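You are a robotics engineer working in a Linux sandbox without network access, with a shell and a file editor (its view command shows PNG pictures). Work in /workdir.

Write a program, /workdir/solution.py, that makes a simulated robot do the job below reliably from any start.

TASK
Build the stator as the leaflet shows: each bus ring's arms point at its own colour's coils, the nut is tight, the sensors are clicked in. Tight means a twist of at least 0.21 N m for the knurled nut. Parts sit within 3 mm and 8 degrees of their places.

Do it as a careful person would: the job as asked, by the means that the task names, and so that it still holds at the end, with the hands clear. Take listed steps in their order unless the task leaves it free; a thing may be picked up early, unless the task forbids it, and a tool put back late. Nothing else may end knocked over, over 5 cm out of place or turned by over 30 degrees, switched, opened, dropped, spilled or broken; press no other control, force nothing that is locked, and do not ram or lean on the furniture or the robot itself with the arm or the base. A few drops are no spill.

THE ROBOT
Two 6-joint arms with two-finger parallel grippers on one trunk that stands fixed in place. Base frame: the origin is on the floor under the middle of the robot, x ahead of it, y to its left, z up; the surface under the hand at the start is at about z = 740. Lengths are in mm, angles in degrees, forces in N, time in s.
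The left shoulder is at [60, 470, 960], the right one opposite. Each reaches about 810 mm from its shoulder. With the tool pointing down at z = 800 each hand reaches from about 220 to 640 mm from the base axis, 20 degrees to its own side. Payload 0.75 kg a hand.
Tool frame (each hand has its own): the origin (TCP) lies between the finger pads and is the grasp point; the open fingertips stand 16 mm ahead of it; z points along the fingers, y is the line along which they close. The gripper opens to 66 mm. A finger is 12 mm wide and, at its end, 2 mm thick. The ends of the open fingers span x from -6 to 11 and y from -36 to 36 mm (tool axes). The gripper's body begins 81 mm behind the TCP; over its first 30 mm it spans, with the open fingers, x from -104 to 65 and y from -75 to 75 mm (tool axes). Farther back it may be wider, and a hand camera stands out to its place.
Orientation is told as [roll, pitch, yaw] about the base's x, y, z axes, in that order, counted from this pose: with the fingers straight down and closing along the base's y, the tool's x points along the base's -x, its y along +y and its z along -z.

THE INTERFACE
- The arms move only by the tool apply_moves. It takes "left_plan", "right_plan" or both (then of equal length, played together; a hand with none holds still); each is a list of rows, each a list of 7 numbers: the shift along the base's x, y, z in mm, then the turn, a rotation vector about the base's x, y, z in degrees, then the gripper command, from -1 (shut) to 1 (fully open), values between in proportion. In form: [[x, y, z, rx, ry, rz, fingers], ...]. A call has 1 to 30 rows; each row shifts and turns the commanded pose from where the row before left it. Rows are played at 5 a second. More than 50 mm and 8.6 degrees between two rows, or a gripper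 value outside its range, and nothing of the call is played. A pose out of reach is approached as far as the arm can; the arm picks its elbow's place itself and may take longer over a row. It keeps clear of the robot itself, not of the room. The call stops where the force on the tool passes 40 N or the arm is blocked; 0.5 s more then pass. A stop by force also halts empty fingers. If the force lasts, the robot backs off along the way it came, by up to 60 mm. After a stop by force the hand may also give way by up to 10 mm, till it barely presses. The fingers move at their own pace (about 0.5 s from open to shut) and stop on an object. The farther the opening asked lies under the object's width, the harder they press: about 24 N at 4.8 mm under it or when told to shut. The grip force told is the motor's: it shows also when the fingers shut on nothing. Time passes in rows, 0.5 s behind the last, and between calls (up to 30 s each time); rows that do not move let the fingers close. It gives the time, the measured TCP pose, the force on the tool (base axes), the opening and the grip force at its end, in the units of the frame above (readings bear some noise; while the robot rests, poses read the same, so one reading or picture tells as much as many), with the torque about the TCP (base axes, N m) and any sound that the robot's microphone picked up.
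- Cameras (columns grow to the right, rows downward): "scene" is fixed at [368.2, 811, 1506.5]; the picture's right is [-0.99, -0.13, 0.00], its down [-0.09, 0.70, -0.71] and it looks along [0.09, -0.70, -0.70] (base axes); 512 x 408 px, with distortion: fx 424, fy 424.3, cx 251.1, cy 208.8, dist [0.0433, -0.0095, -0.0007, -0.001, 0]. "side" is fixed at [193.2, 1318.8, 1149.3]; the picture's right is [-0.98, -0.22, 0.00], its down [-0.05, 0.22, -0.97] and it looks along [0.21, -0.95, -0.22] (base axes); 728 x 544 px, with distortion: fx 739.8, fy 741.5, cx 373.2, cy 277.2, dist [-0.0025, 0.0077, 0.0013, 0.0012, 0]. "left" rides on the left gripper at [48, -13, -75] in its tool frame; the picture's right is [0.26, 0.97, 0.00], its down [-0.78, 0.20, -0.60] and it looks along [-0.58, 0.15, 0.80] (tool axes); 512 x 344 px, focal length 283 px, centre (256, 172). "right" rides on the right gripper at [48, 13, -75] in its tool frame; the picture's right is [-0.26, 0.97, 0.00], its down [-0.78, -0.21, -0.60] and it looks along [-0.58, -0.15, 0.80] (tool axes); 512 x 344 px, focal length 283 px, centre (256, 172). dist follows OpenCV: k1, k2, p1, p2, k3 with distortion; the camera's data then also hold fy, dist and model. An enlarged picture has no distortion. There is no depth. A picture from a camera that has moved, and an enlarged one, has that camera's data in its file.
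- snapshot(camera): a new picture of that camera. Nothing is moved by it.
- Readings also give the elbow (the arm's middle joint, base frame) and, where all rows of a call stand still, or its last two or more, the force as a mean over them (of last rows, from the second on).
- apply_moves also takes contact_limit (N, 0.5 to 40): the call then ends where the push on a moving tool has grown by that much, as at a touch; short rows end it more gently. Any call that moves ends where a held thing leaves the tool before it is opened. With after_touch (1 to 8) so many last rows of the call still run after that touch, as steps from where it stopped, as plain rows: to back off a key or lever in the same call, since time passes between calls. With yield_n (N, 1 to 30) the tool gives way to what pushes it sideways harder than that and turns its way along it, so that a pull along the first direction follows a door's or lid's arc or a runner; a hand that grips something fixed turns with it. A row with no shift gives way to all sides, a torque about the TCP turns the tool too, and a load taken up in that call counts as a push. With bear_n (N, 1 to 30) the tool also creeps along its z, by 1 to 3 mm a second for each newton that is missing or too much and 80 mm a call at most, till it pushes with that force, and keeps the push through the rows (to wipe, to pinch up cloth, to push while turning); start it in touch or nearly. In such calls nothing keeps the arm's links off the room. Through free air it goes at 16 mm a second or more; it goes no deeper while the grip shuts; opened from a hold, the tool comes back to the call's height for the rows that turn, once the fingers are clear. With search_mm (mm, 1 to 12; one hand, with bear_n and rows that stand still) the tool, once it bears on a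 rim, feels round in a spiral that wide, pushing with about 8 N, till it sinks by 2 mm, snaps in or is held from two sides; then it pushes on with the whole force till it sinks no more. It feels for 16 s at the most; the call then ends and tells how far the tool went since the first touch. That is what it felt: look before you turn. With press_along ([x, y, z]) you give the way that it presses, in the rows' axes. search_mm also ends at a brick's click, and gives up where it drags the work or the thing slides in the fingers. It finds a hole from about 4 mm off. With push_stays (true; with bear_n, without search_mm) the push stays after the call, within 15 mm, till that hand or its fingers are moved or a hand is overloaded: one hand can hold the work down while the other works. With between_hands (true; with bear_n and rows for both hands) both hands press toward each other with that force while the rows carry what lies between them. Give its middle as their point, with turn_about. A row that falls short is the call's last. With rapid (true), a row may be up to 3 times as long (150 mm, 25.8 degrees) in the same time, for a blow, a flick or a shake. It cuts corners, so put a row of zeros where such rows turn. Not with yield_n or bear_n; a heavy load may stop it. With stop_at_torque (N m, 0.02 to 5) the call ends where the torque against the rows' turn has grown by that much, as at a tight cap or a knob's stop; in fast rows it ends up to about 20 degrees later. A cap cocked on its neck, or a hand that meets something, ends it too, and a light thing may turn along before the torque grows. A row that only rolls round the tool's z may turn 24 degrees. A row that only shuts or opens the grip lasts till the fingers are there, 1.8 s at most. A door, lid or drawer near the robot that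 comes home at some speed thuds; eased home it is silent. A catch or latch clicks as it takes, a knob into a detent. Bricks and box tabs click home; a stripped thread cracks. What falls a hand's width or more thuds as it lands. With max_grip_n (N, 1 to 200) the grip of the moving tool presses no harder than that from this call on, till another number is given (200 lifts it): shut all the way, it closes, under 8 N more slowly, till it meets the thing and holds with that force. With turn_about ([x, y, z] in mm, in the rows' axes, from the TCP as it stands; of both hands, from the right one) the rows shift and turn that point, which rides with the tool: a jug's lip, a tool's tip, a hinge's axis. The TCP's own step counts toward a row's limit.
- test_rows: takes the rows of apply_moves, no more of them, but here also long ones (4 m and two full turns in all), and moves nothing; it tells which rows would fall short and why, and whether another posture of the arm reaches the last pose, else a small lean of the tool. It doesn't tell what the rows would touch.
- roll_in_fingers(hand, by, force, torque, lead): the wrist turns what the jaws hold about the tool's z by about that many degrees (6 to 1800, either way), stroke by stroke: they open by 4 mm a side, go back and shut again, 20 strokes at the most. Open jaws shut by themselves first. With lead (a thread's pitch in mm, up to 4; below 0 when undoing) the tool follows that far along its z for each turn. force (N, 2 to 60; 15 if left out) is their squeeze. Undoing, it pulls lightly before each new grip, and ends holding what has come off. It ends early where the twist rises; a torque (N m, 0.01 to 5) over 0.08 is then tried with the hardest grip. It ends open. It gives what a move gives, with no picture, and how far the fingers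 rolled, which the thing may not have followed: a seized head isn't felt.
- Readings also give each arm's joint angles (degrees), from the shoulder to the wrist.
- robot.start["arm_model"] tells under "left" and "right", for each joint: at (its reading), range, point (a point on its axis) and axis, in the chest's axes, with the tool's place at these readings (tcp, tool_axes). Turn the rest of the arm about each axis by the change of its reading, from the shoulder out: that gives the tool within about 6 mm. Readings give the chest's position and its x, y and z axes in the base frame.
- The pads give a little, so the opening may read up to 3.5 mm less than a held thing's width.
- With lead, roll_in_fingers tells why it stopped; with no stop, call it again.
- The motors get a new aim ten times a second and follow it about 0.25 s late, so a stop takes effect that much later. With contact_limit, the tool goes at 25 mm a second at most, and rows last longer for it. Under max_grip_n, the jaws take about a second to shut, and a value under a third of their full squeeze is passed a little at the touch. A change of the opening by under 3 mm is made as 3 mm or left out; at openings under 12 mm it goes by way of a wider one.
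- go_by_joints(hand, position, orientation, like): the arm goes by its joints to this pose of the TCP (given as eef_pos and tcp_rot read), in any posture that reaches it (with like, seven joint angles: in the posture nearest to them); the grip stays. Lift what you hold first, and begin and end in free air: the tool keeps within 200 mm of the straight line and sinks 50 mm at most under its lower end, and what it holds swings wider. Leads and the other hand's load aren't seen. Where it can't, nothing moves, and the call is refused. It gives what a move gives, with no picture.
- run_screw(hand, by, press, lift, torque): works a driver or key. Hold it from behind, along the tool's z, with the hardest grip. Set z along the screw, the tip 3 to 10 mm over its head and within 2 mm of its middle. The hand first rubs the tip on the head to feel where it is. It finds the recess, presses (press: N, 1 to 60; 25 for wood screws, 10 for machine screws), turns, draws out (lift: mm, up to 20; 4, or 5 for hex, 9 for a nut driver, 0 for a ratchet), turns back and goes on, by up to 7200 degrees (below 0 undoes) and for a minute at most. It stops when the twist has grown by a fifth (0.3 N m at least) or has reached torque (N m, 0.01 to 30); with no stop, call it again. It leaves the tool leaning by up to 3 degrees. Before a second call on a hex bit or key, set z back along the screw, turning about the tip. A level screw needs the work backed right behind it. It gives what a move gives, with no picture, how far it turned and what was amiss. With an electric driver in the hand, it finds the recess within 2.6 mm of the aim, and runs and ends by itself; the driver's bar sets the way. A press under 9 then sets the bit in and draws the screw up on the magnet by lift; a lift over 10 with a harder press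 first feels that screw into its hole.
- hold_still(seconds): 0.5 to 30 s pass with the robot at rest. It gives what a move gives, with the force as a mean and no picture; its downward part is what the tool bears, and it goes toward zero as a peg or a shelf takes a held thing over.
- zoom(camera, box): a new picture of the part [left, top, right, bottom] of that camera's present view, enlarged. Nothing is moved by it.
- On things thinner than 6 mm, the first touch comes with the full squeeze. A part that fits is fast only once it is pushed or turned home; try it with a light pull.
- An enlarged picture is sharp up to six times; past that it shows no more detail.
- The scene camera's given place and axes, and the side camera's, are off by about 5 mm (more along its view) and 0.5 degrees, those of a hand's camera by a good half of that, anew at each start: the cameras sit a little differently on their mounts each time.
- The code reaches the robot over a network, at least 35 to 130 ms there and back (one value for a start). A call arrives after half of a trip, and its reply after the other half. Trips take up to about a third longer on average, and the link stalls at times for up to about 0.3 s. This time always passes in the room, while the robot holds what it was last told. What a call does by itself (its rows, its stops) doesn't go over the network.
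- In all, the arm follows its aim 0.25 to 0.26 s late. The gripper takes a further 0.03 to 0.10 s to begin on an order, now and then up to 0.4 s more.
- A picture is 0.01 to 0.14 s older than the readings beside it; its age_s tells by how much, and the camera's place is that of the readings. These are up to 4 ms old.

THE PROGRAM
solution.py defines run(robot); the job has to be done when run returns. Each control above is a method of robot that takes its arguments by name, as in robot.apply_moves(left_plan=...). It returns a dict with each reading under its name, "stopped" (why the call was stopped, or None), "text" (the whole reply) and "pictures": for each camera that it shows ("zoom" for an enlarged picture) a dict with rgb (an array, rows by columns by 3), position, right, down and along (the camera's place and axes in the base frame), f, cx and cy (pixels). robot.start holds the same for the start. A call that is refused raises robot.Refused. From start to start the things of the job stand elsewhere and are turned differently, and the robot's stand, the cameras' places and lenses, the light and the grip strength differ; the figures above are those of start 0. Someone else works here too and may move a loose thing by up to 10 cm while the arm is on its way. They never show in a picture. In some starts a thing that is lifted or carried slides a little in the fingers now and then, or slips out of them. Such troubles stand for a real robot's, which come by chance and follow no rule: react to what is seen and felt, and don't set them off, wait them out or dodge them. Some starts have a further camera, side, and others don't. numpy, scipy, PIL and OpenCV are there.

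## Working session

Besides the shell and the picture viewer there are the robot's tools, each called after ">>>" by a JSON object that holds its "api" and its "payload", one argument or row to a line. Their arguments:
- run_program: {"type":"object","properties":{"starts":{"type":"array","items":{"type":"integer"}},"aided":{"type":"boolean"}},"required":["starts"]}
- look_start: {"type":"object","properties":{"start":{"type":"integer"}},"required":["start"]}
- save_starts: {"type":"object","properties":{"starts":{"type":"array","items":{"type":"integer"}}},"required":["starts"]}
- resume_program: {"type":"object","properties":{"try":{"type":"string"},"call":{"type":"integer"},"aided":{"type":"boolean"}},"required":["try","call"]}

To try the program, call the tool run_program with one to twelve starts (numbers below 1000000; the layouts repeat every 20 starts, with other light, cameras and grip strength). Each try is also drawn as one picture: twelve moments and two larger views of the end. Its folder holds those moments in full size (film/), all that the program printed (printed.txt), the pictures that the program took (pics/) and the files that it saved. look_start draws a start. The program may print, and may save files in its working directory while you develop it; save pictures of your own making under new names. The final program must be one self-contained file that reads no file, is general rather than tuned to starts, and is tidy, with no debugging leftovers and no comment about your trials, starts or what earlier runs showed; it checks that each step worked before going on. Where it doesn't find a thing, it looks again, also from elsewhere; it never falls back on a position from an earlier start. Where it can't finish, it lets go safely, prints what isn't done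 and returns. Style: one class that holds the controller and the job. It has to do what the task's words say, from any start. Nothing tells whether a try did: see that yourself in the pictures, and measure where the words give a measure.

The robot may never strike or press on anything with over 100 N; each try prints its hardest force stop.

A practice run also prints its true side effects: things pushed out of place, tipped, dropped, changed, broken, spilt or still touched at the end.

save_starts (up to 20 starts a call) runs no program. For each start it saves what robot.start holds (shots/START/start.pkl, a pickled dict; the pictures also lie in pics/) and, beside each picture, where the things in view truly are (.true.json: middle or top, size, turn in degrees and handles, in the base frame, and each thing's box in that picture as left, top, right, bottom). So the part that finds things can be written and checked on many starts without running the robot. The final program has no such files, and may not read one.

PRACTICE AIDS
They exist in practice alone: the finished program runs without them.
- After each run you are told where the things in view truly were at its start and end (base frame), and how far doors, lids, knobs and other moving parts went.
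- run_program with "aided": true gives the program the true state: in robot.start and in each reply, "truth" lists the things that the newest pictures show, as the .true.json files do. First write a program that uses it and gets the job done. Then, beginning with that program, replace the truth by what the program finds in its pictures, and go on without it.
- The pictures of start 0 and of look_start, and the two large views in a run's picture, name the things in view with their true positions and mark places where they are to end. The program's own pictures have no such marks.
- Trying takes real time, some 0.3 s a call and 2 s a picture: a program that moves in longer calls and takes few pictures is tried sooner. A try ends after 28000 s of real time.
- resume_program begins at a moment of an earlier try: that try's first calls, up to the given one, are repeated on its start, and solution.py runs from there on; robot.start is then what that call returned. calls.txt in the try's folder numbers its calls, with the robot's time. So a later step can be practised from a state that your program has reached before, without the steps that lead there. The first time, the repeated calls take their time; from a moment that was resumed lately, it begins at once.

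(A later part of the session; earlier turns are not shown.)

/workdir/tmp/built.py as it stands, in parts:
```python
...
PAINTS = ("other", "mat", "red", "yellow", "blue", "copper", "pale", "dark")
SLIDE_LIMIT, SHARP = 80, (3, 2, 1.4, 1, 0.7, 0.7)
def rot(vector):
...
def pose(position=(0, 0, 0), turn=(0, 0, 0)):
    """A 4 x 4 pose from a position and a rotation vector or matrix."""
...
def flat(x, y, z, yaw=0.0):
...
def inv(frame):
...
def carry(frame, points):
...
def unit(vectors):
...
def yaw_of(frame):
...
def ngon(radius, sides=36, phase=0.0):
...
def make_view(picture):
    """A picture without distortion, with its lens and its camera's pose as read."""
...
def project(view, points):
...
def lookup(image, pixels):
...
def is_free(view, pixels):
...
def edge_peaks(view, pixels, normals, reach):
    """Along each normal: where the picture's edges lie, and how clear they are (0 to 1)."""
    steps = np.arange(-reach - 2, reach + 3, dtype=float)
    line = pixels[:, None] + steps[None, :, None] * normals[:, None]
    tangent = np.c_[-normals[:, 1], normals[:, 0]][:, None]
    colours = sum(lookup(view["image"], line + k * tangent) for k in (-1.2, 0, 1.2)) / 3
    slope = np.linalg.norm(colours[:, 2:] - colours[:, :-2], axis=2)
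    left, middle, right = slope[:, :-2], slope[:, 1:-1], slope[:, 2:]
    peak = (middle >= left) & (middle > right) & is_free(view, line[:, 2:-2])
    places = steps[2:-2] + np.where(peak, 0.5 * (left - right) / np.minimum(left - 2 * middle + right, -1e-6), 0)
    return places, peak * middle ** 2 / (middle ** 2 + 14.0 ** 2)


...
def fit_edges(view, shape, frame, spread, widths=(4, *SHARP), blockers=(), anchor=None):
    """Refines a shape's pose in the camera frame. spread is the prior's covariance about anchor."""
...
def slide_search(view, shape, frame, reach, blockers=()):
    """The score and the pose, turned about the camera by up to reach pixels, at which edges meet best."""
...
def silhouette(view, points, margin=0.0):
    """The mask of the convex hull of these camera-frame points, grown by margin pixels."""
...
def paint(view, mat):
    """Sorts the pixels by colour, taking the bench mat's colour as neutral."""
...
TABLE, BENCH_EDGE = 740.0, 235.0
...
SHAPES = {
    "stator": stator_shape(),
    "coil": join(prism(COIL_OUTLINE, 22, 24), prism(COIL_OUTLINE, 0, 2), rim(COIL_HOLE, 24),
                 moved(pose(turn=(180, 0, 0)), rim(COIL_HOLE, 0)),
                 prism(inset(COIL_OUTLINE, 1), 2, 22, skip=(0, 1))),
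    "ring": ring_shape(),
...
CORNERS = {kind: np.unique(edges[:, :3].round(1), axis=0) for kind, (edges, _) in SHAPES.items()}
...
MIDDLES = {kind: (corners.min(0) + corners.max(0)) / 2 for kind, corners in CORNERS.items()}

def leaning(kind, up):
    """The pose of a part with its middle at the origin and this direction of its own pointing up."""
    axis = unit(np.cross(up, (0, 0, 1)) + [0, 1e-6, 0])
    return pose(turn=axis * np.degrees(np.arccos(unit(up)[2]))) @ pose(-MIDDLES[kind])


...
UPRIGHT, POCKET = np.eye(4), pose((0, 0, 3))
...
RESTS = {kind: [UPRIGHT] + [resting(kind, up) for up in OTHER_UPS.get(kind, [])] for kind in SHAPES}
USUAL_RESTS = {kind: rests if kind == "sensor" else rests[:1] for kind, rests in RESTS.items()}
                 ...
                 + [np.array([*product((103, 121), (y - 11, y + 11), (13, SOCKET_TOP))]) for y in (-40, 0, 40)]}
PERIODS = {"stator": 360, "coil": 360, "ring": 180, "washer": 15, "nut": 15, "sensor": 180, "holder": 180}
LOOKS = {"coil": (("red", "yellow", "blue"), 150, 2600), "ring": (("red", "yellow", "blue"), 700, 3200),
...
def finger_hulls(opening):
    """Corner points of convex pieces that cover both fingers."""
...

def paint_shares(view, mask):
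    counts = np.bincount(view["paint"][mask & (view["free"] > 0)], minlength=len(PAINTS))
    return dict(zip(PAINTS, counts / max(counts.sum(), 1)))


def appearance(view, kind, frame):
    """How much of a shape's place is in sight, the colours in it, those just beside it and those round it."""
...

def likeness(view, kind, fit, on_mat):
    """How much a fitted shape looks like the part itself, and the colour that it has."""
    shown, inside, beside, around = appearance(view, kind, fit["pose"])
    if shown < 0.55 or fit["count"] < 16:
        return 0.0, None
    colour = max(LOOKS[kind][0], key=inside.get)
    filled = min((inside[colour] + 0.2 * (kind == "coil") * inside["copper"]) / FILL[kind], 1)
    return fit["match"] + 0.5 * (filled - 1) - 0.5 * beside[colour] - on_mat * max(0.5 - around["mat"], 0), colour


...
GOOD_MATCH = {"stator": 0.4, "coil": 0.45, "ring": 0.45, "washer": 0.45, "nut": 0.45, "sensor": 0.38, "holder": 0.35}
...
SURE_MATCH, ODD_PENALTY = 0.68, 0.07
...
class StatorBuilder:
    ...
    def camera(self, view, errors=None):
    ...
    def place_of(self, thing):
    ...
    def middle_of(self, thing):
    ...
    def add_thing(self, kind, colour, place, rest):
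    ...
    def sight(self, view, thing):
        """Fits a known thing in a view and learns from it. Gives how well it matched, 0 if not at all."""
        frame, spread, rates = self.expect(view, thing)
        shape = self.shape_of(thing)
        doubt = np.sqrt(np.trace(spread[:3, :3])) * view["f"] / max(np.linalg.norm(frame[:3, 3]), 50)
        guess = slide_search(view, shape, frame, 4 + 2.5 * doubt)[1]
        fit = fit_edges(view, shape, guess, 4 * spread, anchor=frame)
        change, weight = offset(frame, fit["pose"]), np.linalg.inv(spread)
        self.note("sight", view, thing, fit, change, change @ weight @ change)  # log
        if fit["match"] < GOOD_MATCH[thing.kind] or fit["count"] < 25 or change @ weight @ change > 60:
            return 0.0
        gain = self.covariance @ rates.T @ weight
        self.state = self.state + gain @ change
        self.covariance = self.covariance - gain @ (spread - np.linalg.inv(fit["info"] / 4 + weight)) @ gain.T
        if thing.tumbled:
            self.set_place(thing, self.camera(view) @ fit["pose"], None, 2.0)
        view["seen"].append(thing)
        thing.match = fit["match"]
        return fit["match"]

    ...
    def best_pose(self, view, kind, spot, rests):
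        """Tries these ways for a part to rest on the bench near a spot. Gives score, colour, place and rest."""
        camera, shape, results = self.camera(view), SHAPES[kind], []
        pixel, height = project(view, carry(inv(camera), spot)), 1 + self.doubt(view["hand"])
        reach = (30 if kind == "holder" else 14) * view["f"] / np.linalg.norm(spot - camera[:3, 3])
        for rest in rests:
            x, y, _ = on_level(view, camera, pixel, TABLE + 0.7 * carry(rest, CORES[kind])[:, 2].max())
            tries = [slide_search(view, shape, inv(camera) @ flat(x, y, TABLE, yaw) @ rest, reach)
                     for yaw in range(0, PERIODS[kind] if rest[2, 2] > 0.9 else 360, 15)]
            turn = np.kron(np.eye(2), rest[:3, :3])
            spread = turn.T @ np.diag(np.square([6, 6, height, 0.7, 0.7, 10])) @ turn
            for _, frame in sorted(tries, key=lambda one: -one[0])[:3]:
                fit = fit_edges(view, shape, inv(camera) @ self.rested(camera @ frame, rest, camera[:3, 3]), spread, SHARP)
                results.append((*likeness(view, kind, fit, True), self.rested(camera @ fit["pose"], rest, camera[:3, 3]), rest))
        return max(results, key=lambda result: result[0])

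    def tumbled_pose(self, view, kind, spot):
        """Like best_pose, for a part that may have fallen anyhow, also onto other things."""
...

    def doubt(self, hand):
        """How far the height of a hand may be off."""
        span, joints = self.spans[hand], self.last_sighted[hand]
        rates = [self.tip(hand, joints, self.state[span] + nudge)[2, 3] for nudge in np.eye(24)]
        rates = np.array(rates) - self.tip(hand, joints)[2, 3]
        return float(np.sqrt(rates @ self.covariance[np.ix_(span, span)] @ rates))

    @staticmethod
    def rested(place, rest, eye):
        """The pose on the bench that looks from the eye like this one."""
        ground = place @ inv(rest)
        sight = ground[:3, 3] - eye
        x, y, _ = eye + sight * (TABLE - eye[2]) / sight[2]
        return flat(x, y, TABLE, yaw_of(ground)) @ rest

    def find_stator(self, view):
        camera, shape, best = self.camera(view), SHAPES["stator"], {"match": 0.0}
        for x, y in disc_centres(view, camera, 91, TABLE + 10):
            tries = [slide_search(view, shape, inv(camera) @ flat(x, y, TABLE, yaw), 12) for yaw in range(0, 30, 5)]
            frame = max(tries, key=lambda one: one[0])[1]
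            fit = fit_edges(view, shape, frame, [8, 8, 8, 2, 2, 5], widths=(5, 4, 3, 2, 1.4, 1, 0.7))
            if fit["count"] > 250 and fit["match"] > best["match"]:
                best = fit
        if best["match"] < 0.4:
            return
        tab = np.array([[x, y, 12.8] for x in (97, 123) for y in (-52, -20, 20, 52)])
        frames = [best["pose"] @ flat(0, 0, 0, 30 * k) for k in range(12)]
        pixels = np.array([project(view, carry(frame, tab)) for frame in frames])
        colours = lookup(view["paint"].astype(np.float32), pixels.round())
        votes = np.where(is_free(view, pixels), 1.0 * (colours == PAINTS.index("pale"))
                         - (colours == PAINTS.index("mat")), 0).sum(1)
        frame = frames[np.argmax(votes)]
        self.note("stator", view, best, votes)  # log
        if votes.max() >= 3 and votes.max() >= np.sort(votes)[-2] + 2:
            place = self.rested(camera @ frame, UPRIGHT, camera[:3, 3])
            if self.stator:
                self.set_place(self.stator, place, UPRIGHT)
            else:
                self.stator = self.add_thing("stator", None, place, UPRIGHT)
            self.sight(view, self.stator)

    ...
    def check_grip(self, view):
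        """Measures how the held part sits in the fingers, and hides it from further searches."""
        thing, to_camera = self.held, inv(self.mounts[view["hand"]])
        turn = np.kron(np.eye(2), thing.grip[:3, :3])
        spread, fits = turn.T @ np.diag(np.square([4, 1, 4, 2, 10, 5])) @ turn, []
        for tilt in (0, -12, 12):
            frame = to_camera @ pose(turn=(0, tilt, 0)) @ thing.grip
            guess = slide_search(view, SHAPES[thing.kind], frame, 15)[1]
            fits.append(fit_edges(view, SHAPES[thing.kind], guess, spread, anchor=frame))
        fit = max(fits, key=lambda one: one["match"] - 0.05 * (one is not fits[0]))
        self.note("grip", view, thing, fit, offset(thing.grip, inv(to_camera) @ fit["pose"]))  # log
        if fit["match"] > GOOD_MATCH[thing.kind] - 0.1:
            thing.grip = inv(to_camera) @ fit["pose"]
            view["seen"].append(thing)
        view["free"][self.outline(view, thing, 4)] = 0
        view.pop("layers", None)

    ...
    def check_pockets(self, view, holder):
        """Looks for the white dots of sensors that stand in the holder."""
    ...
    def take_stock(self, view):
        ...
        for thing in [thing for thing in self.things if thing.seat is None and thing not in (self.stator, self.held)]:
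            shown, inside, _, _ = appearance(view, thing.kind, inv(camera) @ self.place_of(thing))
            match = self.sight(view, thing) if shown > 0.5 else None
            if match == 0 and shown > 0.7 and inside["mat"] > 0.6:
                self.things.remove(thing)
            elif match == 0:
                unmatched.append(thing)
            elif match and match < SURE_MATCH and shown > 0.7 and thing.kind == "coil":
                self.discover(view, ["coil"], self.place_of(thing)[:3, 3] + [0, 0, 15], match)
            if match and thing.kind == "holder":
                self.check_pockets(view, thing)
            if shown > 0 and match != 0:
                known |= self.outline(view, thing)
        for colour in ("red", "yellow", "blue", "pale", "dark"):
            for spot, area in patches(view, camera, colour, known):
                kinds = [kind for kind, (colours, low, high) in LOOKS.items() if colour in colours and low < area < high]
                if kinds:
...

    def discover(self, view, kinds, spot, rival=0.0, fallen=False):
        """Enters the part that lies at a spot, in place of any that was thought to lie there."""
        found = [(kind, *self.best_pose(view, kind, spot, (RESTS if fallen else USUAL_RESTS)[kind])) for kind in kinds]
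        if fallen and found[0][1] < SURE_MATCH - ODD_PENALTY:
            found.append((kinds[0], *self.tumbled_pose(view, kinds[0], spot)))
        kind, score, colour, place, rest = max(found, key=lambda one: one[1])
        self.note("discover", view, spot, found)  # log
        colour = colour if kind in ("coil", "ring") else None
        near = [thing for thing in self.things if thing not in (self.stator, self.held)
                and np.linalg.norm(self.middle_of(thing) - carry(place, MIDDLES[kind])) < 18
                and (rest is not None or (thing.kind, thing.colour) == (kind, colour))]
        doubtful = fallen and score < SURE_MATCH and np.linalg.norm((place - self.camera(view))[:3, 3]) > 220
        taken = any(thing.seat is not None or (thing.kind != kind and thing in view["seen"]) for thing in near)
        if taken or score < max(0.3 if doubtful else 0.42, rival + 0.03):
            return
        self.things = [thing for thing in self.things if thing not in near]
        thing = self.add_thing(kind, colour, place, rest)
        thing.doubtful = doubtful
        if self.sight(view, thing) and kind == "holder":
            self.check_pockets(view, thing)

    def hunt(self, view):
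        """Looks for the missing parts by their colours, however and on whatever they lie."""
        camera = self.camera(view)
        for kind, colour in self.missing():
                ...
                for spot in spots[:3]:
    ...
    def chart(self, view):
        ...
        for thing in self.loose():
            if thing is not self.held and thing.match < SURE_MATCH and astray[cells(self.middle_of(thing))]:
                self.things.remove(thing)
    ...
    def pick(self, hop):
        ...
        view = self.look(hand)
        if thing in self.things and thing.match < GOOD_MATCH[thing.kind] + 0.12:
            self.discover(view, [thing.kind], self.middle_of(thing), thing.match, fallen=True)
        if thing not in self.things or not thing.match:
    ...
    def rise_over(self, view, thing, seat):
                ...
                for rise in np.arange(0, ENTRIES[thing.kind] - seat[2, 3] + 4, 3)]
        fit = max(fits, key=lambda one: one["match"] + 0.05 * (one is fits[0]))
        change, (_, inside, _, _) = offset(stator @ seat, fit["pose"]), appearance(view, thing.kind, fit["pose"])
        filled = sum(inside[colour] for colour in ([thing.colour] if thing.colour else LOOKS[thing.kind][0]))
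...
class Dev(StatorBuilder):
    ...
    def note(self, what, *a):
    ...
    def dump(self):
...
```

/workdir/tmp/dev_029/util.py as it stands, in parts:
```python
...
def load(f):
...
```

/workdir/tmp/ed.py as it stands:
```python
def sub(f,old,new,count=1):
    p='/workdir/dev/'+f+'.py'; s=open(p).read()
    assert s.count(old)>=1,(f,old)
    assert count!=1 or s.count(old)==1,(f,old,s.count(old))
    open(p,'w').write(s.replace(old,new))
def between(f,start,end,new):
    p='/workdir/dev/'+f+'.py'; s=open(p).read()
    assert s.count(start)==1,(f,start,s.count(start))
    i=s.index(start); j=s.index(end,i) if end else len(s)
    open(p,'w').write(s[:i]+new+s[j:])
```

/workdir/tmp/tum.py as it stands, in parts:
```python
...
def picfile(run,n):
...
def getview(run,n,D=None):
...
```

View /workdir/tmp/v.png

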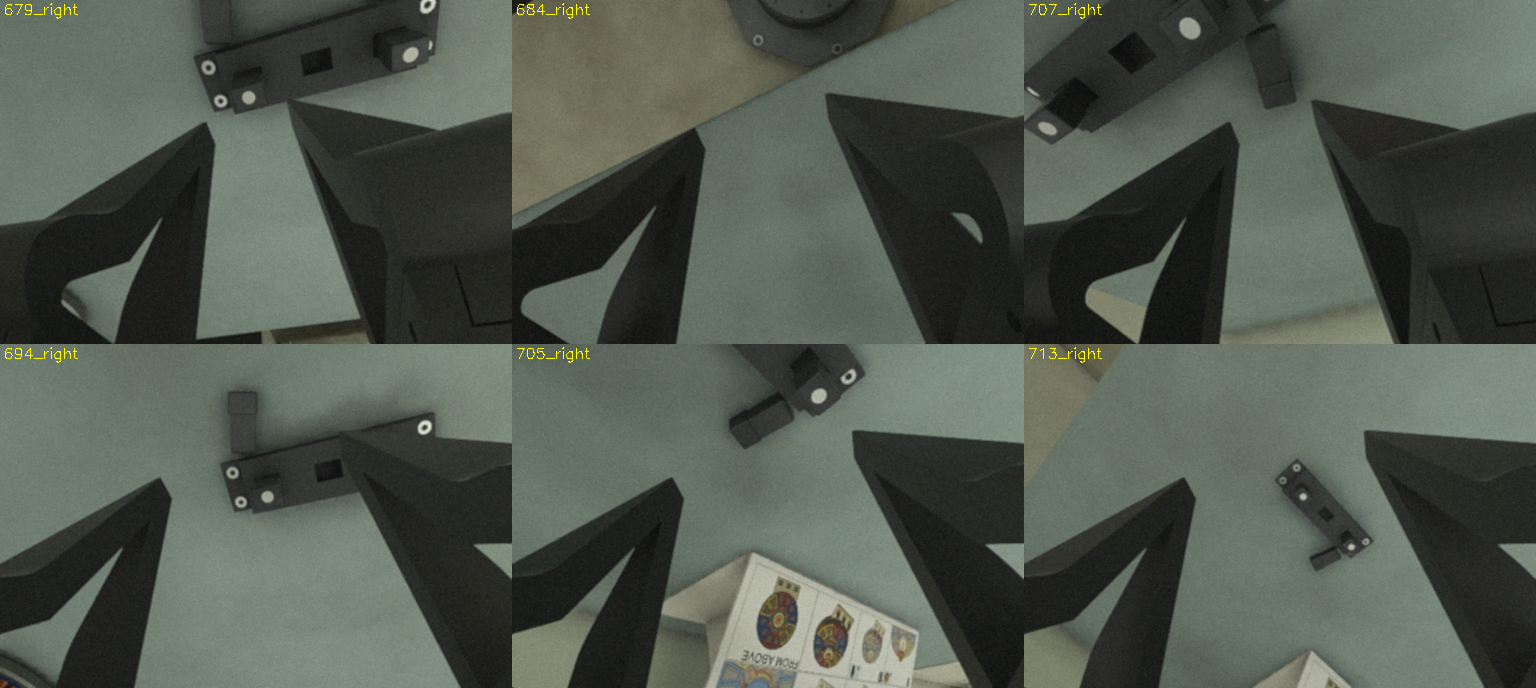

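```bash
cd /workdir; cat > tmp/sds.py <<'EOF'
from tum import *
import built
rng=np.random.default_rng(1)
def peaks2(view, pixels, normals, reach):
    steps = np.arange(-reach - 2, reach + 3, dtype=float)
    line = pixels[:, None] + steps[None, :, None] * normals[:, None]
    tangent = np.c_[-normals[:, 1], normals[:, 0]][:, None]
    colours = sum(lookup(view["image"], line + k * tangent) for k in (-1.2, 0, 1.2)) / 3
    slope = np.linalg.norm(colours[:, 2:] - colours[:, :-2], axis=2)
    left, middle, right = slope[:, :-2], slope[:, 1:-1], slope[:, 2:]
    peak = (middle >= left) & (middle > right) & is_free(view, line[:, 2:-2])
    places = steps[2:-2] + np.where(peak, 0.5 * (left - right) / np.minimum(left - 2 * middle + right, -1e-6), 0)
    faint = np.clip(colours[:, 2:-2].max(2) * K, LO, 14)
    return places, peak * middle ** 2 / (middle ** 2 + faint ** 2)
old=built.edge_peaks
DOT=np.c_[np.vstack([ngon(1.2,4),ngon(4.7,8)]),np.full(12,33.9)]
def dot(view,frame):
    p=carry(frame,DOT); px=project(view,p); free=is_free(view,px); l=lookup(view['image'],px).mean(1)
    if frame[:3,2]@unit(p[0])>-0.35 or not free[:4].all() or free[4:].sum()<3: return np.nan
    return np.log(l[:4].mean()/np.median(l[4:][free[4:]]))
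rows=[]
for run in sorted(glob.glob('runs/029_*')+glob.glob('runs/025_*')):
    run=run[5:]; D=pickle.load(open(f'runs/{run}/log.pkl','rb')); cnt=0
    for e in D['log']:
        if e['what']!='view': continue
        cam=e['camera']; hold=[p for k,_,p,*_ in e['things'] if k=='holder']
        items=[(p,seen,seat,held) for k,c,p,seen,seat,held in e['things'] if k=='sensor' and np.linalg.norm((p-cam)[:3,3])<(330 if seen else 170) and not seat and (seen or abs(p[2,3]-743)<.01)]
        if not items: continue
        cnt+=1
        if cnt>30: break
        f=picfile(run,e['n']); j=json.load(open(f[:-3]+'json')); j['rgb']=np.ascontiguousarray(cv2.imread(f)[...,::-1]); v=make_view(j)
        for hull in finger_hulls(e['opening']): v['free'][silhouette(v,carry(inv(e['mount']),hull),4)]=0
        v['paint']=paint(v,e['mat'])
        for p,seen,seat,held in items:
            how='held' if held else 'pocket' if abs(p[2,3]-743)<.01 else 'up' if p[2,2]>.9 else 'lying'
            cases={'true':p,'flip':p@pose((0,0,33.9),(180,0,0) if abs(p[2,0])>.5 or abs(p[2,2])>.5 else (0,180,0)),'shift':pose(rot((0,0,rng.uniform(0,360)))@[12,0,0])@p}
            if hold and np.linalg.norm((hold[0]-cam)[:3,3])<330: cases['holder']=hold[0]@flat(rng.uniform(-60,60),rng.uniform(-20,20),rng.choice([0,13]),rng.uniform(0,360))@RESTS['sensor'][rng.integers(3)]
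            for case,q in cases.items():
                fr=inv(cam)@q; ms=[]
                for K,LO in ((None,None),(0.14,6),(0.1,4)):
                    built.edge_peaks=old if K is None else peaks2
                    fit=fit_edges(v,SHAPES['sensor'],fr,[2,2,2,2,2,4]); ms.append(fit['match'])
                    if K is None: f0=fit
                if f0['count']<25: continue
                sh,ins,_,_=appearance(v,'sensor',f0['pose'])
                if sh<.5: continue
                rows.append((run,e['n'],how,case,np.linalg.norm(fr[:3,3]),*ms,dot(v,f0['pose']),ins['dark']))
pickle.dump(rows,open('tmp/sds.pkl','wb'))
for near in (1,0):
  for how in ('lying','up','pocket','held'):
    for case in ('true','flip','shift','holder'):
        R=np.array([r[4:] for r in rows if r[2]==how and r[3]==case and (r[4]<175)==near])
        if not len(R): continue
        pc=[0,5,50] if case=='true' else [50,90,100]
        print('near' if near else 'far',how,case,len(R),*[np.nanpercentile(R[:,k],pc).round(2).tolist() if np.isfinite(R[:,k]).any() else None for k in range(1,6)])
EOF
time python3 tmp/sds.py
```

```text
near lying true 96 [0.39, 0.49, 0.66] [0.48, 0.56, 0.71] [0.53, 0.61, 0.74] [0.85, 0.86, 0.94] [0.1, 0.38, 0.94]
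near lying flip 94 [0.41, 0.49, 0.55] [0.46, 0.53, 0.58] [0.48, 0.57, 0.61] [-0.0, 0.01, 0.02] [0.93, 0.96, 0.99]
near lying shift 90 [0.16, 0.26, 0.42] [0.18, 0.31, 0.45] [0.21, 0.34, 0.46] [-0.01, 0.04, 0.08] [0.4, 0.64, 0.77]
near lying holder 25 [0.13, 0.26, 0.29] [0.16, 0.28, 0.38] [0.19, 0.26, 0.43] [0.0, 0.08, 0.19] [0.79, 1.0, 1.0]
near up true 41 [0.64, 0.69, 0.74] [0.65, 0.72, 0.77] [0.67, 0.74, 0.79] [0.98, 1.01, 1.1] [0.79, 0.8, 0.83]
near up flip 41 [0.4, 0.41, 0.44] [0.42, 0.44, 0.5] [0.44, 0.49, 0.54] None [0.72, 0.75, 0.8]
near up shift 38 [0.16, 0.28, 0.31] [0.17, 0.29, 0.33] [0.17, 0.29, 0.34] [-0.01, 0.01, 0.02] [0.31, 0.41, 0.5]
near pocket true 32 [0.3, 0.32, 0.35] [0.39, 0.41, 0.46] [0.43, 0.44, 0.5] [0.85, 1.01, 1.06] [0.62, 0.76, 0.86]
near pocket flip 34 [0.26, 0.38, 0.39] [0.41, 0.53, 0.56] [0.47, 0.59, 0.65] None [0.86, 0.88, 0.93]
near pocket shift 32 [0.18, 0.23, 0.38] [0.25, 0.29, 0.32] [0.27, 0.34, 0.38] [-0.01, 0.07, 0.49] [0.8, 1.0, 1.0]
near pocket holder 27 [0.12, 0.19, 0.23] [0.17, 0.24, 0.29] [0.2, 0.27, 0.33] [-0.02, 0.0, 0.01] [0.73, 1.0, 1.0]
near held true 98 [0.5, 0.54, 0.63] [0.56, 0.59, 0.7] [0.59, 0.61, 0.73] [0.66, 0.77, 1.18] [0.46, 0.8, 0.91]
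near held flip 98 [0.41, 0.46, 0.56] [0.43, 0.5, 0.58] [0.46, 0.53, 0.58] [-0.04, -0.04, -0.04] [0.89, 0.92, 0.98]
near held shift 79 [0.22, 0.4, 0.75] [0.23, 0.46, 0.78] [0.22, 0.41, 0.82] [-0.01, 0.09, 0.2] [0.4, 0.82, 0.94]
near held holder 3 [0.09, 0.15, 0.16] [0.1, 0.1, 0.11] [0.13, 0.14, 0.14] None [0.64, 0.93, 1.0]
far lying true 157 [0.34, 0.36, 0.7] [0.36, 0.4, 0.74] [0.37, 0.45, 0.76] [0.86, 0.93, 1.11] [0.05, 0.51, 0.88]
far lying flip 157 [0.46, 0.56, 0.7] [0.48, 0.58, 0.76] [0.5, 0.6, 0.79] [-0.06, 0.03, 0.42] [0.87, 0.95, 0.99]
far lying shift 149 [0.31, 0.59, 0.8] [0.33, 0.61, 0.83] [0.34, 0.64, 0.86] [-0.05, 1.01, 1.29] [0.58, 0.89, 0.99]
far lying holder 30 [0.17, 0.24, 0.29] [0.2, 0.32, 0.32] [0.23, 0.34, 0.36] [0.0, 0.03, 0.24] [0.73, 0.98, 1.0]
far up shift 3 [0.28, 0.29, 0.3] [0.26, 0.29, 0.29] [0.28, 0.3, 0.31] [-0.0, 0.01, 0.01] [0.34, 0.36, 0.36]
far up holder 4 [0.19, 0.23, 0.25] [0.22, 0.27, 0.28] [0.24, 0.27, 0.27] [-0.0, 0.0, 0.0] [0.78, 0.89, 0.94]
far pocket true 5 [0.39, 0.39, 0.44] [0.49, 0.49, 0.52] [0.52, 0.52, 0.54] [0.85, 0.86, 0.93] [0.8, 0.8, 0.83]
far pocket flip 3 [0.35, 0.43, 0.44] [0.45, 0.52, 0.53] [0.47, 0.55, 0.57] None [0.83, 0.9, 0.92]
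far pocket shift 5 [0.14, 0.22, 0.23] [0.26, 0.32, 0.35] [0.31, 0.36, 0.39] [-0.04, 0.01, 0.02] [0.6, 0.95, 0.99]
far pocket holder 9 [0.12, 0.21, 0.24] [0.17, 0.27, 0.27] [0.22, 0.3, 0.32] [0.01, 0.01, 0.02] [0.68, 1.0, 1.0]
far held holder 5 [0.3, 0.39, 0.43] [0.34, 0.42, 0.43] [0.29, 0.41, 0.44] [0.01, 0.01, 0.01] [0.54, 0.84, 0.97]
real	0m36.426s
user	0m35.839s
sys	0m0.392s
```

```bash
cd /workdir/tmp; cat > e40.py <<'EOF'
from ed import *
sub('vis','''    return places, peak * middle ** 2 / (middle ** 2 + 14.0 ** 2)''','''    faint = np.clip(0.12 * colours[:, 2:-2].max(2), 5, 14)
    return places, peak * middle ** 2 / (middle ** 2 + faint ** 2)''')
sub('models','''PERIODS = {''','''RING_ARMS = np.array([*product((*range(-48, -28, 4), *range(32, 52, 4)), (-3.5, 3.5), [5.7])])
SENSOR_DOT = np.c_[np.vstack([ngon(1.2, 4), ngon(4.7, 8)]), np.full(12, 33.9)]
PERIODS = {''')
sub('see','''def likeness(view, kind, fit, on_mat):''','''def marks(view, kind, frame):
    """What a ring's copper arms or a sensor's white dot, where they should show, add to a match or take from it."""
    points = carry(frame, RING_ARMS if kind == "ring" else SENSOR_DOT)
    pixels = project(view, points)
    free = is_free(view, pixels)
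    if kind == "ring":
        copper = lookup(np.float32(view["paint"] == PAINTS.index("copper")), pixels)[free].sum()
        return 0.6 * min((copper + 2) / (free.sum() + 4) - 0.6, 0)
    if kind == "sensor" and frame[:3, 2] @ unit(points[0]) < -0.35 and free[:4].all() and free[4:].sum() > 2:
        light = lookup(view["image"], pixels).mean(1) + 1
        return float(np.interp(light[:4].mean() / np.median(light[4:][free[4:]]), (1.1, 1.9), (-0.2, 0.2)))
    return 0.0


def marked(view, kind, fit):
    return dict(fit, match=fit["match"] + marks(view, kind, fit["pose"]))


def likeness(view, kind, fit, on_mat):''')
sub('see','''    return fit["match"] + 0.5 * (filled - 1) - 0.5 * beside[colour] - on_mat * max(0.5 - around["mat"], 0), colour''',
'''    flaws = 0.5 * (1 - filled) + 0.5 * beside[colour] + on_mat * max(0.5 - around["mat"], 0)
    return marked(view, kind, fit)["match"] - flaws, colour''')
sub('cls_see','''        fit = fit_edges(view, shape, guess, 4 * spread, anchor=frame)''','''        fit = marked(view, thing.kind, fit_edges(view, shape, guess, 4 * spread, anchor=frame))''')
sub('cls_see','''sorted(tries, key=lambda one: -one[0])[:3]:''','''sorted(tries, key=lambda one: -one[0] - marks(view, kind, one[1]))[:3]:''')
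sub('cls_see','''            fits.append(fit_edges(view, SHAPES[thing.kind], guess, spread, anchor=frame))''','''            fits.append(marked(view, thing.kind, fit_edges(view, SHAPES[thing.kind], guess, spread, anchor=frame)))''')
sub('cls_job','''        fit = max(fits, key=lambda one: one["match"] + 0.05 * (one is fits[0]))
        change''','''        fit = marked(view, thing.kind, max(fits, key=lambda one: one["match"] + 0.05 * (one is fits[0])))
        change''')
sub('cls_job','''thing.match < GOOD_MATCH[thing.kind] + 0.12:''','''thing.match < SURE_MATCH:''')
EOF
python3 e40.py; cd ..; python3 build.py --tmp
for s in 43 44; do grep -n -B8 -A6 "TROUBLE" runs/029_start$s/out.txt | cut -c1-190; done
```

```text
119- 171.4     grip 24 red coil#11 0.66 250 [-0.2  1.4  0.6 -0.3  0.1  0.1]
120- 171.4   view 24 right tip [319.1  36.7 774.1] seen 1 missing []
121- 174.5     down red coil#11 1 [-0.8  0.   0.5  0.1  0.1 -0.1]
122- 177.4 call 114
123- 177.4 HOP red coil#11 [319.  40. 740.] left cost 0.00 grasp 16 42 56 tilt 0 -> ('seat', array([61., 16., 14.]))
124- 184.3     sight 25 red coil#11 0.78 219 [-0.4 -3.3  0.4  0.5 -0.6  0.5] 4
125- 184.3   view 25 left tip [320.   41.5 794.5] seen 3 missing []
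126- 187.7     shut left red coil#11 42 0.0 [-0.3  0.7 -0.4  0.  -0.5 -0.5]
127: 187.7   TROUBLE the grip missed
128- 195.8     discover 26 [309. -28.] coil red 0.81 ring red 0.13
129- 195.8   view 26 left tip [300.2 228.9 939.7] seen 4 missing []
130- 195.8 call 124
131- 195.8 HOP red coil#23 [305. -16. 740.] left cost 0.03 grasp 5 42 56 tilt 0 -> ('seat', array([61., 16., 14.]))
132- 199.2     discover 27 [386.  -7.] coil yellow 0.64
133- 199.2     sight 27 red coil#23 0.76 214 [-0.8  0.2  1.   0.5  0.   0.5] 4
329- 558.1     sight 68 stator#0 0.57 1849 [-0.  -0.3  0.2 -0.1 -0.  -0.1] 1
330- 558.1   view 68 left tip [447.8 205.5 837.3] seen 3 missing [('ring', 'blue')]
331- 558.1     seated 68 blue ring#18 0.82 234 [ 0.2  0.1  0.5 -0.3  0.2 -0. ] 0.80
332- 558.1 call 371
333- 558.1 HOP washer#10 [598. 225. 740.] left cost 0.34 grasp 38 48 62 tilt 0 -> ('seat', array([ 0.,  0., 70.]))
334- 565.7     sight 69 washer#10 0.77 138 [-0.8  0.3 -0.6  0.7 -0.3  2.2] 8
335- 565.7   view 69 left tip [598.8 227.1 788.9] seen 2 missing []
336- 569.6     shut left washer#10 48 0.0 [ 4.7 -2.2 -8.4  0.2  0.4  0.3]
337: 569.6   TROUBLE the grip missed
338- 578.3   view 70 left tip [465.7 359.4 940.6] seen 2 missing []
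339- 578.3 call 380
340- 578.3 HOP washer#10 [598. 225. 740.] left cost 0.35 grasp 82 48 62 tilt 0 -> ('seat', array([ 0.,  0., 70.]))
341- 583.0     sight 71 washer#10 0.74 138 [-0.2 -0.   0.4 -0.1 -0.3 -0.4] 1
342- 583.0   view 71 left tip [599.4 226.  786.9] seen 2 missing []
343- 588.8     shut left washer#10 48 46.1 [ 1.1  1.  -0.9 -0.5  0.1  0.3]
```

```bash
cd /workdir; for s in 54 50; do grep -n -B7 -A3 "TROUBLE" runs/029_start$s/out.txt | cut -c1-190; echo; done; grep -c TROUBLE runs/029*/out.txt
```

```text
82- 132.1   view 16 left tip [700.  363.8 768.1] seen 1 missing []
83- 134.5     down blue ring#6 1 [-0.2 -0.7  0.7  0.2 -0.2 -0.4]
84- 137.4 call 76
85- 137.4     way [315 170] []
86- 142.2     sight 17 stator#0 0.70 937 [-0.7 -0.3  0.4 -0.1  0.1 -0.1] 1
87- 142.2   view 17 left tip [518.8 106.8 808.8] seen 1 missing []
88- 144.8     tooth 29.2 0 [ 0.1  1.  -0.1  0.2  0.2 -0.3] [ -37.    55.3   71.   -10.9   24.3 -150.3]
89: 156.8   TROUBLE stopped in row 28 (left hand): the force on the tool passed its limit at 40 N (the readings are from after the stop); the commanded pose is now the measured one
90- 165.4   view 18 left tip [356.  301.2 941.9] seen 8 missing []
91- 165.4 call 91
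92- 165.4     way [315  60] []

159- 264.4   view 33 left tip [400.7 117.5 798.6] seen 3 missing [('coil', 'yellow')]
160- 264.4     seated 33 yellow coil#1 0.84 183 [-0.3 -0.3  0.2  0.4 -0.2 -0.1] 0.56
161- 264.4 call 170
162- 264.4 HOP yellow coil#8 [375. 404. 740.] left cost 0.00 grasp 5 42 56 tilt 0 -> ('seat', array([-45., -45.,  14.]))
163- 268.5     sight 34 yellow coil#8 0.78 218 [ 0.1 -0.8 -0.3 -0.7 -0.3 -0.5] 5
164- 268.5   view 34 left tip [374.4 403.6 795.6] seen 2 missing []
165- 272.6     shut left yellow coil#8 42 41.0 [ 0.4  0.   0.7  0.1  0.2 -0.1]
166: 278.4   TROUBLE stopped in row 8 (left hand): the held thing left the tool; the commanded pose is now the measured one
167- 282.5     discover 35 [453. 336.] coil yellow 0.82
168- 282.5   view 35 left tip [386.9 379.3 941.8] seen 6 missing []
169- 282.5 call 183
--
524-1034.8 call 639
525-1034.8 HOP sensor#26 [ 648. -190.  772.] left cost inf grasp 0 15.8 29.8 tilt 143 -> ('seat', array([112.,  40.,  13.]))
526-1041.4     discover 102 [ 635. -185.] sensor dark 0.68
527-1041.4     sight 102 sensor#30 0.69 77 [-0.4 -0.  -0.2  0.1  0.6 -0.2] 2
528-1041.4   view 102 right tip [ 607.2 -186.   794. ] seen 1 missing []
529-1041.4     discover 102 [ 652. -189.] sensor dark 0.28 sensor dark 0.52 tumbled [ 631. -186.  762.] up [ 0.9 -0.  -0.5]
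530-1041.4     sight 102 sensor#31 0.74 41 [ 0.2 -0.1  6.2  0.1  0.  -0. ] 1
531:1041.4   TROUBLE there is no way to take the sensor
532-1051.1     pocket 103 -36 0.91 {'dark': 1.0}
533-1051.1     pocket 103 0 0.91 {'dark': 0.96}
534-1051.1     pocket 103 36 0.87 {'mat': 0.12, 'dark': 0.88}
--
542-1064.2     sight 104 sensor#33 0.74 49 [-0.4  0.1  4.  -0.  -0.   0. ] 1
543-1064.2 call 648
544-1064.2 HOP sensor#33 [ 647. -191.  771.] left cost inf grasp 0 15.8 29.8 tilt 143 -> ('seat', array([112.,  40.,  13.]))
545-1073.4     discover 105 [ 636. -185.] sensor dark 0.33
546-1073.4   view 105 right tip [ 621.4 -188.6  805.7] seen 0 missing [('sensor', None)]
547-1073.4     discover 105 [ 652. -189.] sensor dark 0.34 sensor dark 0.46 tumbled [ 624. -184.  745.] up [ 1.  -0.   0.1]
548-1073.4     sight 105 sensor#34 0.59 78 [-0.7  0.   0.7  0.   0.  -0.6] 0
549:1073.4   TROUBLE there is no way to take the sensor
550-1081.4     pocket 106 -36 0.91 {'dark': 0.96}
551-1081.4     pocket 106 0 0.92 {'dark': 0.96}
552-1081.4     pocket 106 36 0.88 {'mat': 0.09, 'dark': 0.91}
--
554-1081.4 call 654
555-1081.4 HOP sensor#34 [ 628. -183.  742.] left cost inf grasp 0 15.8 29.8 tilt 138 -> ('seat', array([112.,  40.,  13.]))
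556-1084.6     discover 107 [ 636. -189.] sensor dark 0.61
557-1084.6     sight 107 sensor#35 0.61 100 [ 0.8  0.5  0.9 -0.2  1.1  0.3] 5
558-1084.6   view 107 right tip [ 618.7 -200.1  794.5] seen 1 missing []
559-1084.6     discover 107 [ 645. -186.] sensor dark 0.62
560-1084.6     sight 107 sensor#36 0.62 100 [ 0.1  0.1  0.4 -0.2  0.9  0.3] 3
561:1084.6   TROUBLE there is no way to take the sensor
562-1090.2     pocket 108 -36 0.92 {'dark': 0.96}
563-1090.2     pocket 108 0 0.91 {'dark': 0.96}
564-1090.2     pocket 108 36 0.87 {'mat': 0.09, 'dark': 0.91}
--
572-1104.9 call 662
573-1104.9 HOP sensor#37 [ 648. -190.  771.] left cost inf grasp 0 15.8 29.8 tilt 143 -> ('seat', array([112.,  40.,  13.]))
574-1112.6     discover 110 [ 639. -191.] sensor dark 0.66
575-1112.6     sight 110 sensor#38 0.66 104 [ 1.5  1.2  0.3  0.3 -0.6  0.3] 5
576-1112.6   view 110 right tip [ 637.2 -215.6  808.6] seen 1 missing []
577-1112.6     discover 110 [ 652. -189.] sensor dark 0.66
578-1112.6     sight 110 sensor#39 0.66 104 [ 0.3  0.2 -0.1  0.4 -0.9  0.4] 4
579:1112.6   TROUBLE there is no way to take the sensor
580-1117.8     pocket 111 -36 1.00 {'dark': 1.0}
581-1117.8     pocket 111 0 1.00 {'dark': 1.0}
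582-1117.8     pocket 111 36 0.83 {'other': 0.22, 'dark': 0.76}

runs/029_start40/out.txt:0
runs/029_start41/out.txt:0
runs/029_start42/out.txt:2
runs/029_start43/out.txt:1
runs/029_start44/out.txt:1
runs/029_start45/out.txt:0
runs/029_start47/out.txt:0
runs/029_start50/out.txt:5
runs/029_start51/out.txt:0
runs/029_start54/out.txt:1
runs/029_start55/out.txt:3
runs/029_start59/out.txt:2
```

```bash
cd /workdir/tmp; cat > e41.py <<'EOF'
from ed import *
between('cls_see','    def discover(self','    def hunt(','''    def discover(self, view, kinds, spot, fallen=False):
        """Enters the part that lies at a spot, in place of any that was thought to lie there and fits worse."""
        found = [(kind, *self.best_pose(view, kind, spot, (RESTS if fallen else USUAL_RESTS)[kind])) for kind in kinds]
        if fallen and found[0][1] < SURE_MATCH - ODD_PENALTY:
            found.append((kinds[0], *self.tumbled_pose(view, kinds[0], spot)))
        kind, score, colour, place, rest = max(found, key=lambda one: one[1])
        self.note("discover", view, spot, found)  # log
        colour, middle = colour if kind in ("coil", "ring") else None, carry(place, MIDDLES[kind])
        near = [thing for thing in self.things if thing not in (self.stator, self.held)
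                and np.linalg.norm(self.middle_of(thing) - middle) < (26 if rest is None and thing.seat is None else 18)
                and (rest is not None or (thing.kind, thing.colour) == (kind, colour))]
        doubtful = fallen and score < SURE_MATCH and np.linalg.norm((place - self.camera(view))[:3, 3]) > 220
        rivals = [thing.match + 0.03 if thing.kind == kind else np.inf for thing in near if thing in view["seen"]]
        if any(thing.seat is not None for thing in near) or score < max([0.3 if doubtful else 0.42] + rivals):
            return
        self.things = [thing for thing in self.things if thing not in near]
        thing = self.add_thing(kind, colour, place, rest)
        thing.doubtful = doubtful
        if self.sight(view, thing) and kind == "holder":
            self.check_pockets(view, thing)

''')
sub('cls_see','''self.place_of(thing)[:3, 3] + [0, 0, 15], match)''','''self.middle_of(thing))''')
sub('cls_job','''self.middle_of(thing), thing.match, fallen=True)''','''self.middle_of(thing), fallen=True)''')
EOF
python3 e41.py; cd ..; python3 build.py --tmp; cat > tmp/t41.py <<'EOF'
from tum import *
for run,n,kind,spot in [('029_start51',2,'ring',(551,309)),('029_start51',72,'ring',(555,311)),('025_start28',1,'ring',None),('025_start28',2,'ring',None),('025_start28',4,'ring',None),('025_start28',99,'ring',None)]:
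    B,v=getview(run,n)
    t=[t for t in B.things if t.kind=='ring' and t.colour==('red' if spot else 'blue')][0]
    old=B.place_of(t); a=B.best_pose(v,kind,old[:3,3]+[0,0,10],RESTS[kind])
    fr=inv(B.camera(v))@old
    print(run,n,'old yaw %.0f marks %.2f'%(yaw_of(old)%180,marks(v,kind,fr)),'new %.2f yaw %.0f'%(a[0],yaw_of(a[2])%180))
for n in range(88,100):
    try: B,v=getview('026_start26',n)
    except Exception as e: continue
    for t in B.things:
        if t.kind=='nut':
            p=B.place_of(t); r=np.linalg.norm((p-B.camera(v))[:3,3])
            if r<400:
                print(n,'up %.1f range %.0f'%(p[2,2],r),['%.2f'%B.best_pose(v,'nut',B.middle_of(t),[rest])[0] for rest in RESTS['nut']],
                  ['%.2f'%fit_edges(v,SHAPES['nut'],inv(B.camera(v))@flat(*B.middle_of(t)[:2],TABLE)@rest,[3,3,2,1,1,5])['match'] for rest in RESTS['nut']])
for run in ('029_start40','029_start42','029_start47','029_start54'):
    D=pickle.load(open(f'runs/{run}/log.pkl','rb'))
    for e in D['log']:
        if e['what']=='sight' and e['kind']=='nut' and e['range']<175:
            B,v=getview(run,e['n'],D); ts=[t for t in B.things if t.kind=='nut' and t.seat is None]
            for t in ts: print(run,e['n'],'%.2f'%e['match'],['%.2f'%B.best_pose(v,'nut',B.middle_of(t),[rest])[0] for rest in RESTS['nut']])
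EOF
python3 tmp/t41.py
```

```text
029_start51 2 old yaw 82 marks -0.27 new 0.88 yaw 23
029_start51 72 old yaw 83 marks -0.29 new 0.51 yaw 29
025_start28 1 old yaw 145 marks -0.16 new 0.83 yaw 13
025_start28 2 old yaw 145 marks -0.31 new 0.87 yaw 13
025_start28 4 old yaw 143 marks -0.31 new 0.85 yaw 13
025_start28 99 old yaw 135 marks -0.29 new 0.85 yaw 12
029_start40 82 0.83 ['0.85', '0.28', '0.56']
029_start40 84 0.76 ['0.77', '0.20', '0.48']
029_start42 83 0.77 ['0.85', '0.30', '0.63']
029_start42 85 0.72 ['0.78', '0.22', '0.48']
029_start47 82 0.66 ['0.71', '0.24', '0.52']
029_start47 84 0.71 ['0.75', '0.26', '0.51']
029_start47 86 0.61 ['0.67', '0.22', '0.45']
029_start54 32 0.60 ['0.62', '0.05', '0.41']
029_start54 90 0.67 ['0.69', '0.21', '0.46']
029_start54 92 0.67 ['0.69', '0.22', '0.44']
```

```bash
cd /workdir/tmp; cat > e42.py <<'EOF'
from ed import *
sub('cls_see','''        rivals = [thing.match + 0.03 if thing.kind == kind else np.inf for thing in near if thing in view["seen"]]
''','''        rivals = [thing.match + 0.03 if thing.kind == kind and apart(kind, place, self.place_of(thing)) > 3 else np.inf
                  for thing in near if thing in view["seen"]]
''')
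sub('models','''def leaning(kind, up):''','''def apart(kind, first, second):
    """How far two poses of a part differ, its symmetries aside."""
    return np.linalg.norm(carry(first, CORNERS[kind])[:, None] - carry(second, CORNERS[kind]), axis=2).min(1).max()


def leaning(kind, up):''')
EOF
python3 e42.py; cd ..; python3 build.py --tmp; cat > tmp/t42.py <<'EOF'
from tum import *
B,v=getview('029_start51',72); kind='ring'; cam=B.camera(v)
t=[t for t in B.things if t.kind=='ring' and t.colour=='red'][0]; p=B.place_of(t)
print(B.doubt('left'))
for yaw in range(0,180,15):
    s,fr=slide_search(v,SHAPES[kind],inv(cam)@flat(*p[:2,3],TABLE,yaw),25)
    fit=fit_edges(v,SHAPES[kind],inv(cam)@B.rested(cam@fr,UPRIGHT,cam[:3,3]),[6,6,2,.7,.7,10],SHARP)
    fit2=fit_edges(v,SHAPES[kind],inv(cam)@B.rested(cam@fr,UPRIGHT,cam[:3,3]),[6,6,2,.7,.7,10],(6,4,*SHARP))
    print(yaw,'%.2f %.2f'%(s,marks(v,kind,fr)),'%.2f %.0f'%(fit['match'],yaw_of(cam@fit['pose'])),'%.2f %.0f'%(fit2['match'],yaw_of(cam@fit2['pose'])))
EOF
python3 tmp/t42.py
```

```text
1.1840573957749805
0 0.31 -0.31 0.44 3 0.43 3
15 0.33 -0.06 0.57 18 0.81 23
30 0.36 -0.06 0.57 29 0.81 23
45 0.31 -0.31 0.42 43 0.42 42
60 0.30 -0.31 0.43 57 0.43 52
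75 0.37 -0.30 0.54 78 0.56 79
90 0.42 -0.29 0.61 88 0.60 88
105 0.37 -0.29 0.52 103 0.52 103
120 0.33 -0.30 0.48 123 0.48 121
135 0.34 -0.31 0.50 137 0.50 137
150 0.32 -0.31 0.49 146 0.49 146
165 0.28 -0.31 0.41 163 0.42 169
```

```bash
cd /workdir/tmp; cat > e43.py <<'EOF'
from ed import *
sub('cls_see','''                fit = fit_edges(view, shape, inv(camera) @ self.rested(camera @ frame, rest, camera[:3, 3]), spread, SHARP)
                results.append((*likeness(view, kind, fit, True), self.rested(camera @ fit["pose"], rest, camera[:3, 3]), rest))
''','''                fit = fit_edges(view, shape, inv(camera) @ rested(camera, frame, rest), spread, widths)
                results.append((*likeness(view, kind, fit, True), rested(camera, fit["pose"], rest), rest))
''')
sub('cls_see','''        for rest in rests:
            x, y, _ = on_level''','''        widths = (6, 4, *SHARP) if reach > 20 else SHARP
        for rest in rests:
            x, y, _ = on_level''')
between('cls_see','    @staticmethod\n    def rested','    def find_stator','')
sub('cls_see','self.rested(camera @ frame, UPRIGHT, camera[:3, 3])','rested(camera, frame, UPRIGHT)')
sub('see','''def paint_shares(view, mask):''','''def rested(camera, frame, rest):
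    """The pose on the bench that looks to the camera like this one in its own frame."""
    ground, eye = camera @ frame @ inv(rest), camera[:3, 3]
    sight = ground[:3, 3] - eye
    x, y, _ = eye + sight * (TABLE - eye[2]) / sight[2]
    return flat(x, y, TABLE, yaw_of(ground)) @ rest


def paint_shares(view, mask):''')
EOF
python3 e43.py; cd ..; python3 build.py --tmp; ls -t tmp/*.py | head -40; cat tmp/a5.py; ls runs/029_start47 | head; ls runs/029_start47/pics | head -20; head -c 1500 runs/029_start47/printed.txt
```

```text
tmp/built.py
tmp/e43.py
tmp/t42.py
tmp/e42.py
tmp/t41.py
tmp/e41.py
tmp/e40.py
tmp/sds.py
tmp/sst.py
tmp/arms.py
tmp/g5.py
tmp/g4.py
tmp/h3.py
tmp/h2.py
tmp/g3.py
tmp/h1.py
tmp/g2.py
tmp/g1.py
tmp/pv.py
tmp/tum.py
tmp/e5.py
tmp/e4.py
tmp/a9.py
tmp/e3.py
tmp/simplan.py
tmp/e2.py
tmp/e1.py
tmp/ed.py
tmp/a8.py
tmp/a7.py
tmp/a6.py
tmp/a5.py
tmp/a4.py
tmp/a3.py
tmp/a2.py
tmp/a1.py
tmp/mapv.py
tmp/f4.py
tmp/f3.py
tmp/f2.py
from mapv import *
import re,glob,sys
key=sys.argv[2] if len(sys.argv)>2 else 'did not get round'
for d in sorted(glob.glob('runs/'+sys.argv[1]+'_*')):
    L=open(d+'/out.txt').read().split('\n'); D=None
    for i,l in enumerate(L):
        if key in l and 'TROUBLE' in l:
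            t=float(l.split()[0]); D=D or pickle.load(open(d+'/log.pkl','rb'))
            hop=[x for x in L[:i] if 'HOP' in x][-1]; print(d[5:],hop[:110])
            for x in L[max(i-5,0):i]:
                if 'sight' in x and hop.split('#')[0].split()[-1] in x: print('   ',x[:120])
            for e in [e for e in D['log'] if e['what']=='move' and t-7<e['t']<=t+0.01][-5:]: print('    ',round(e['t'],1),e['miss'],e['q'].round(),e['force'],e['rows'])
calls.txt
film
film.png
log.pkl
out.txt
pics
printed.txt
solution.py
000_left.json
000_left.png
000_right.json
000_right.png
000_scene.json
000_scene.png
000_side.json
000_side.png
005_left.json
005_left.png
007_left.json
007_left.png
009_left.json
009_left.png
012_left.json
012_left.png
015_right.json
015_right.png
018_right.json
018_right.png
Not fitted: 3 x sensor
END seated 17 pics 153 cpu 492
```

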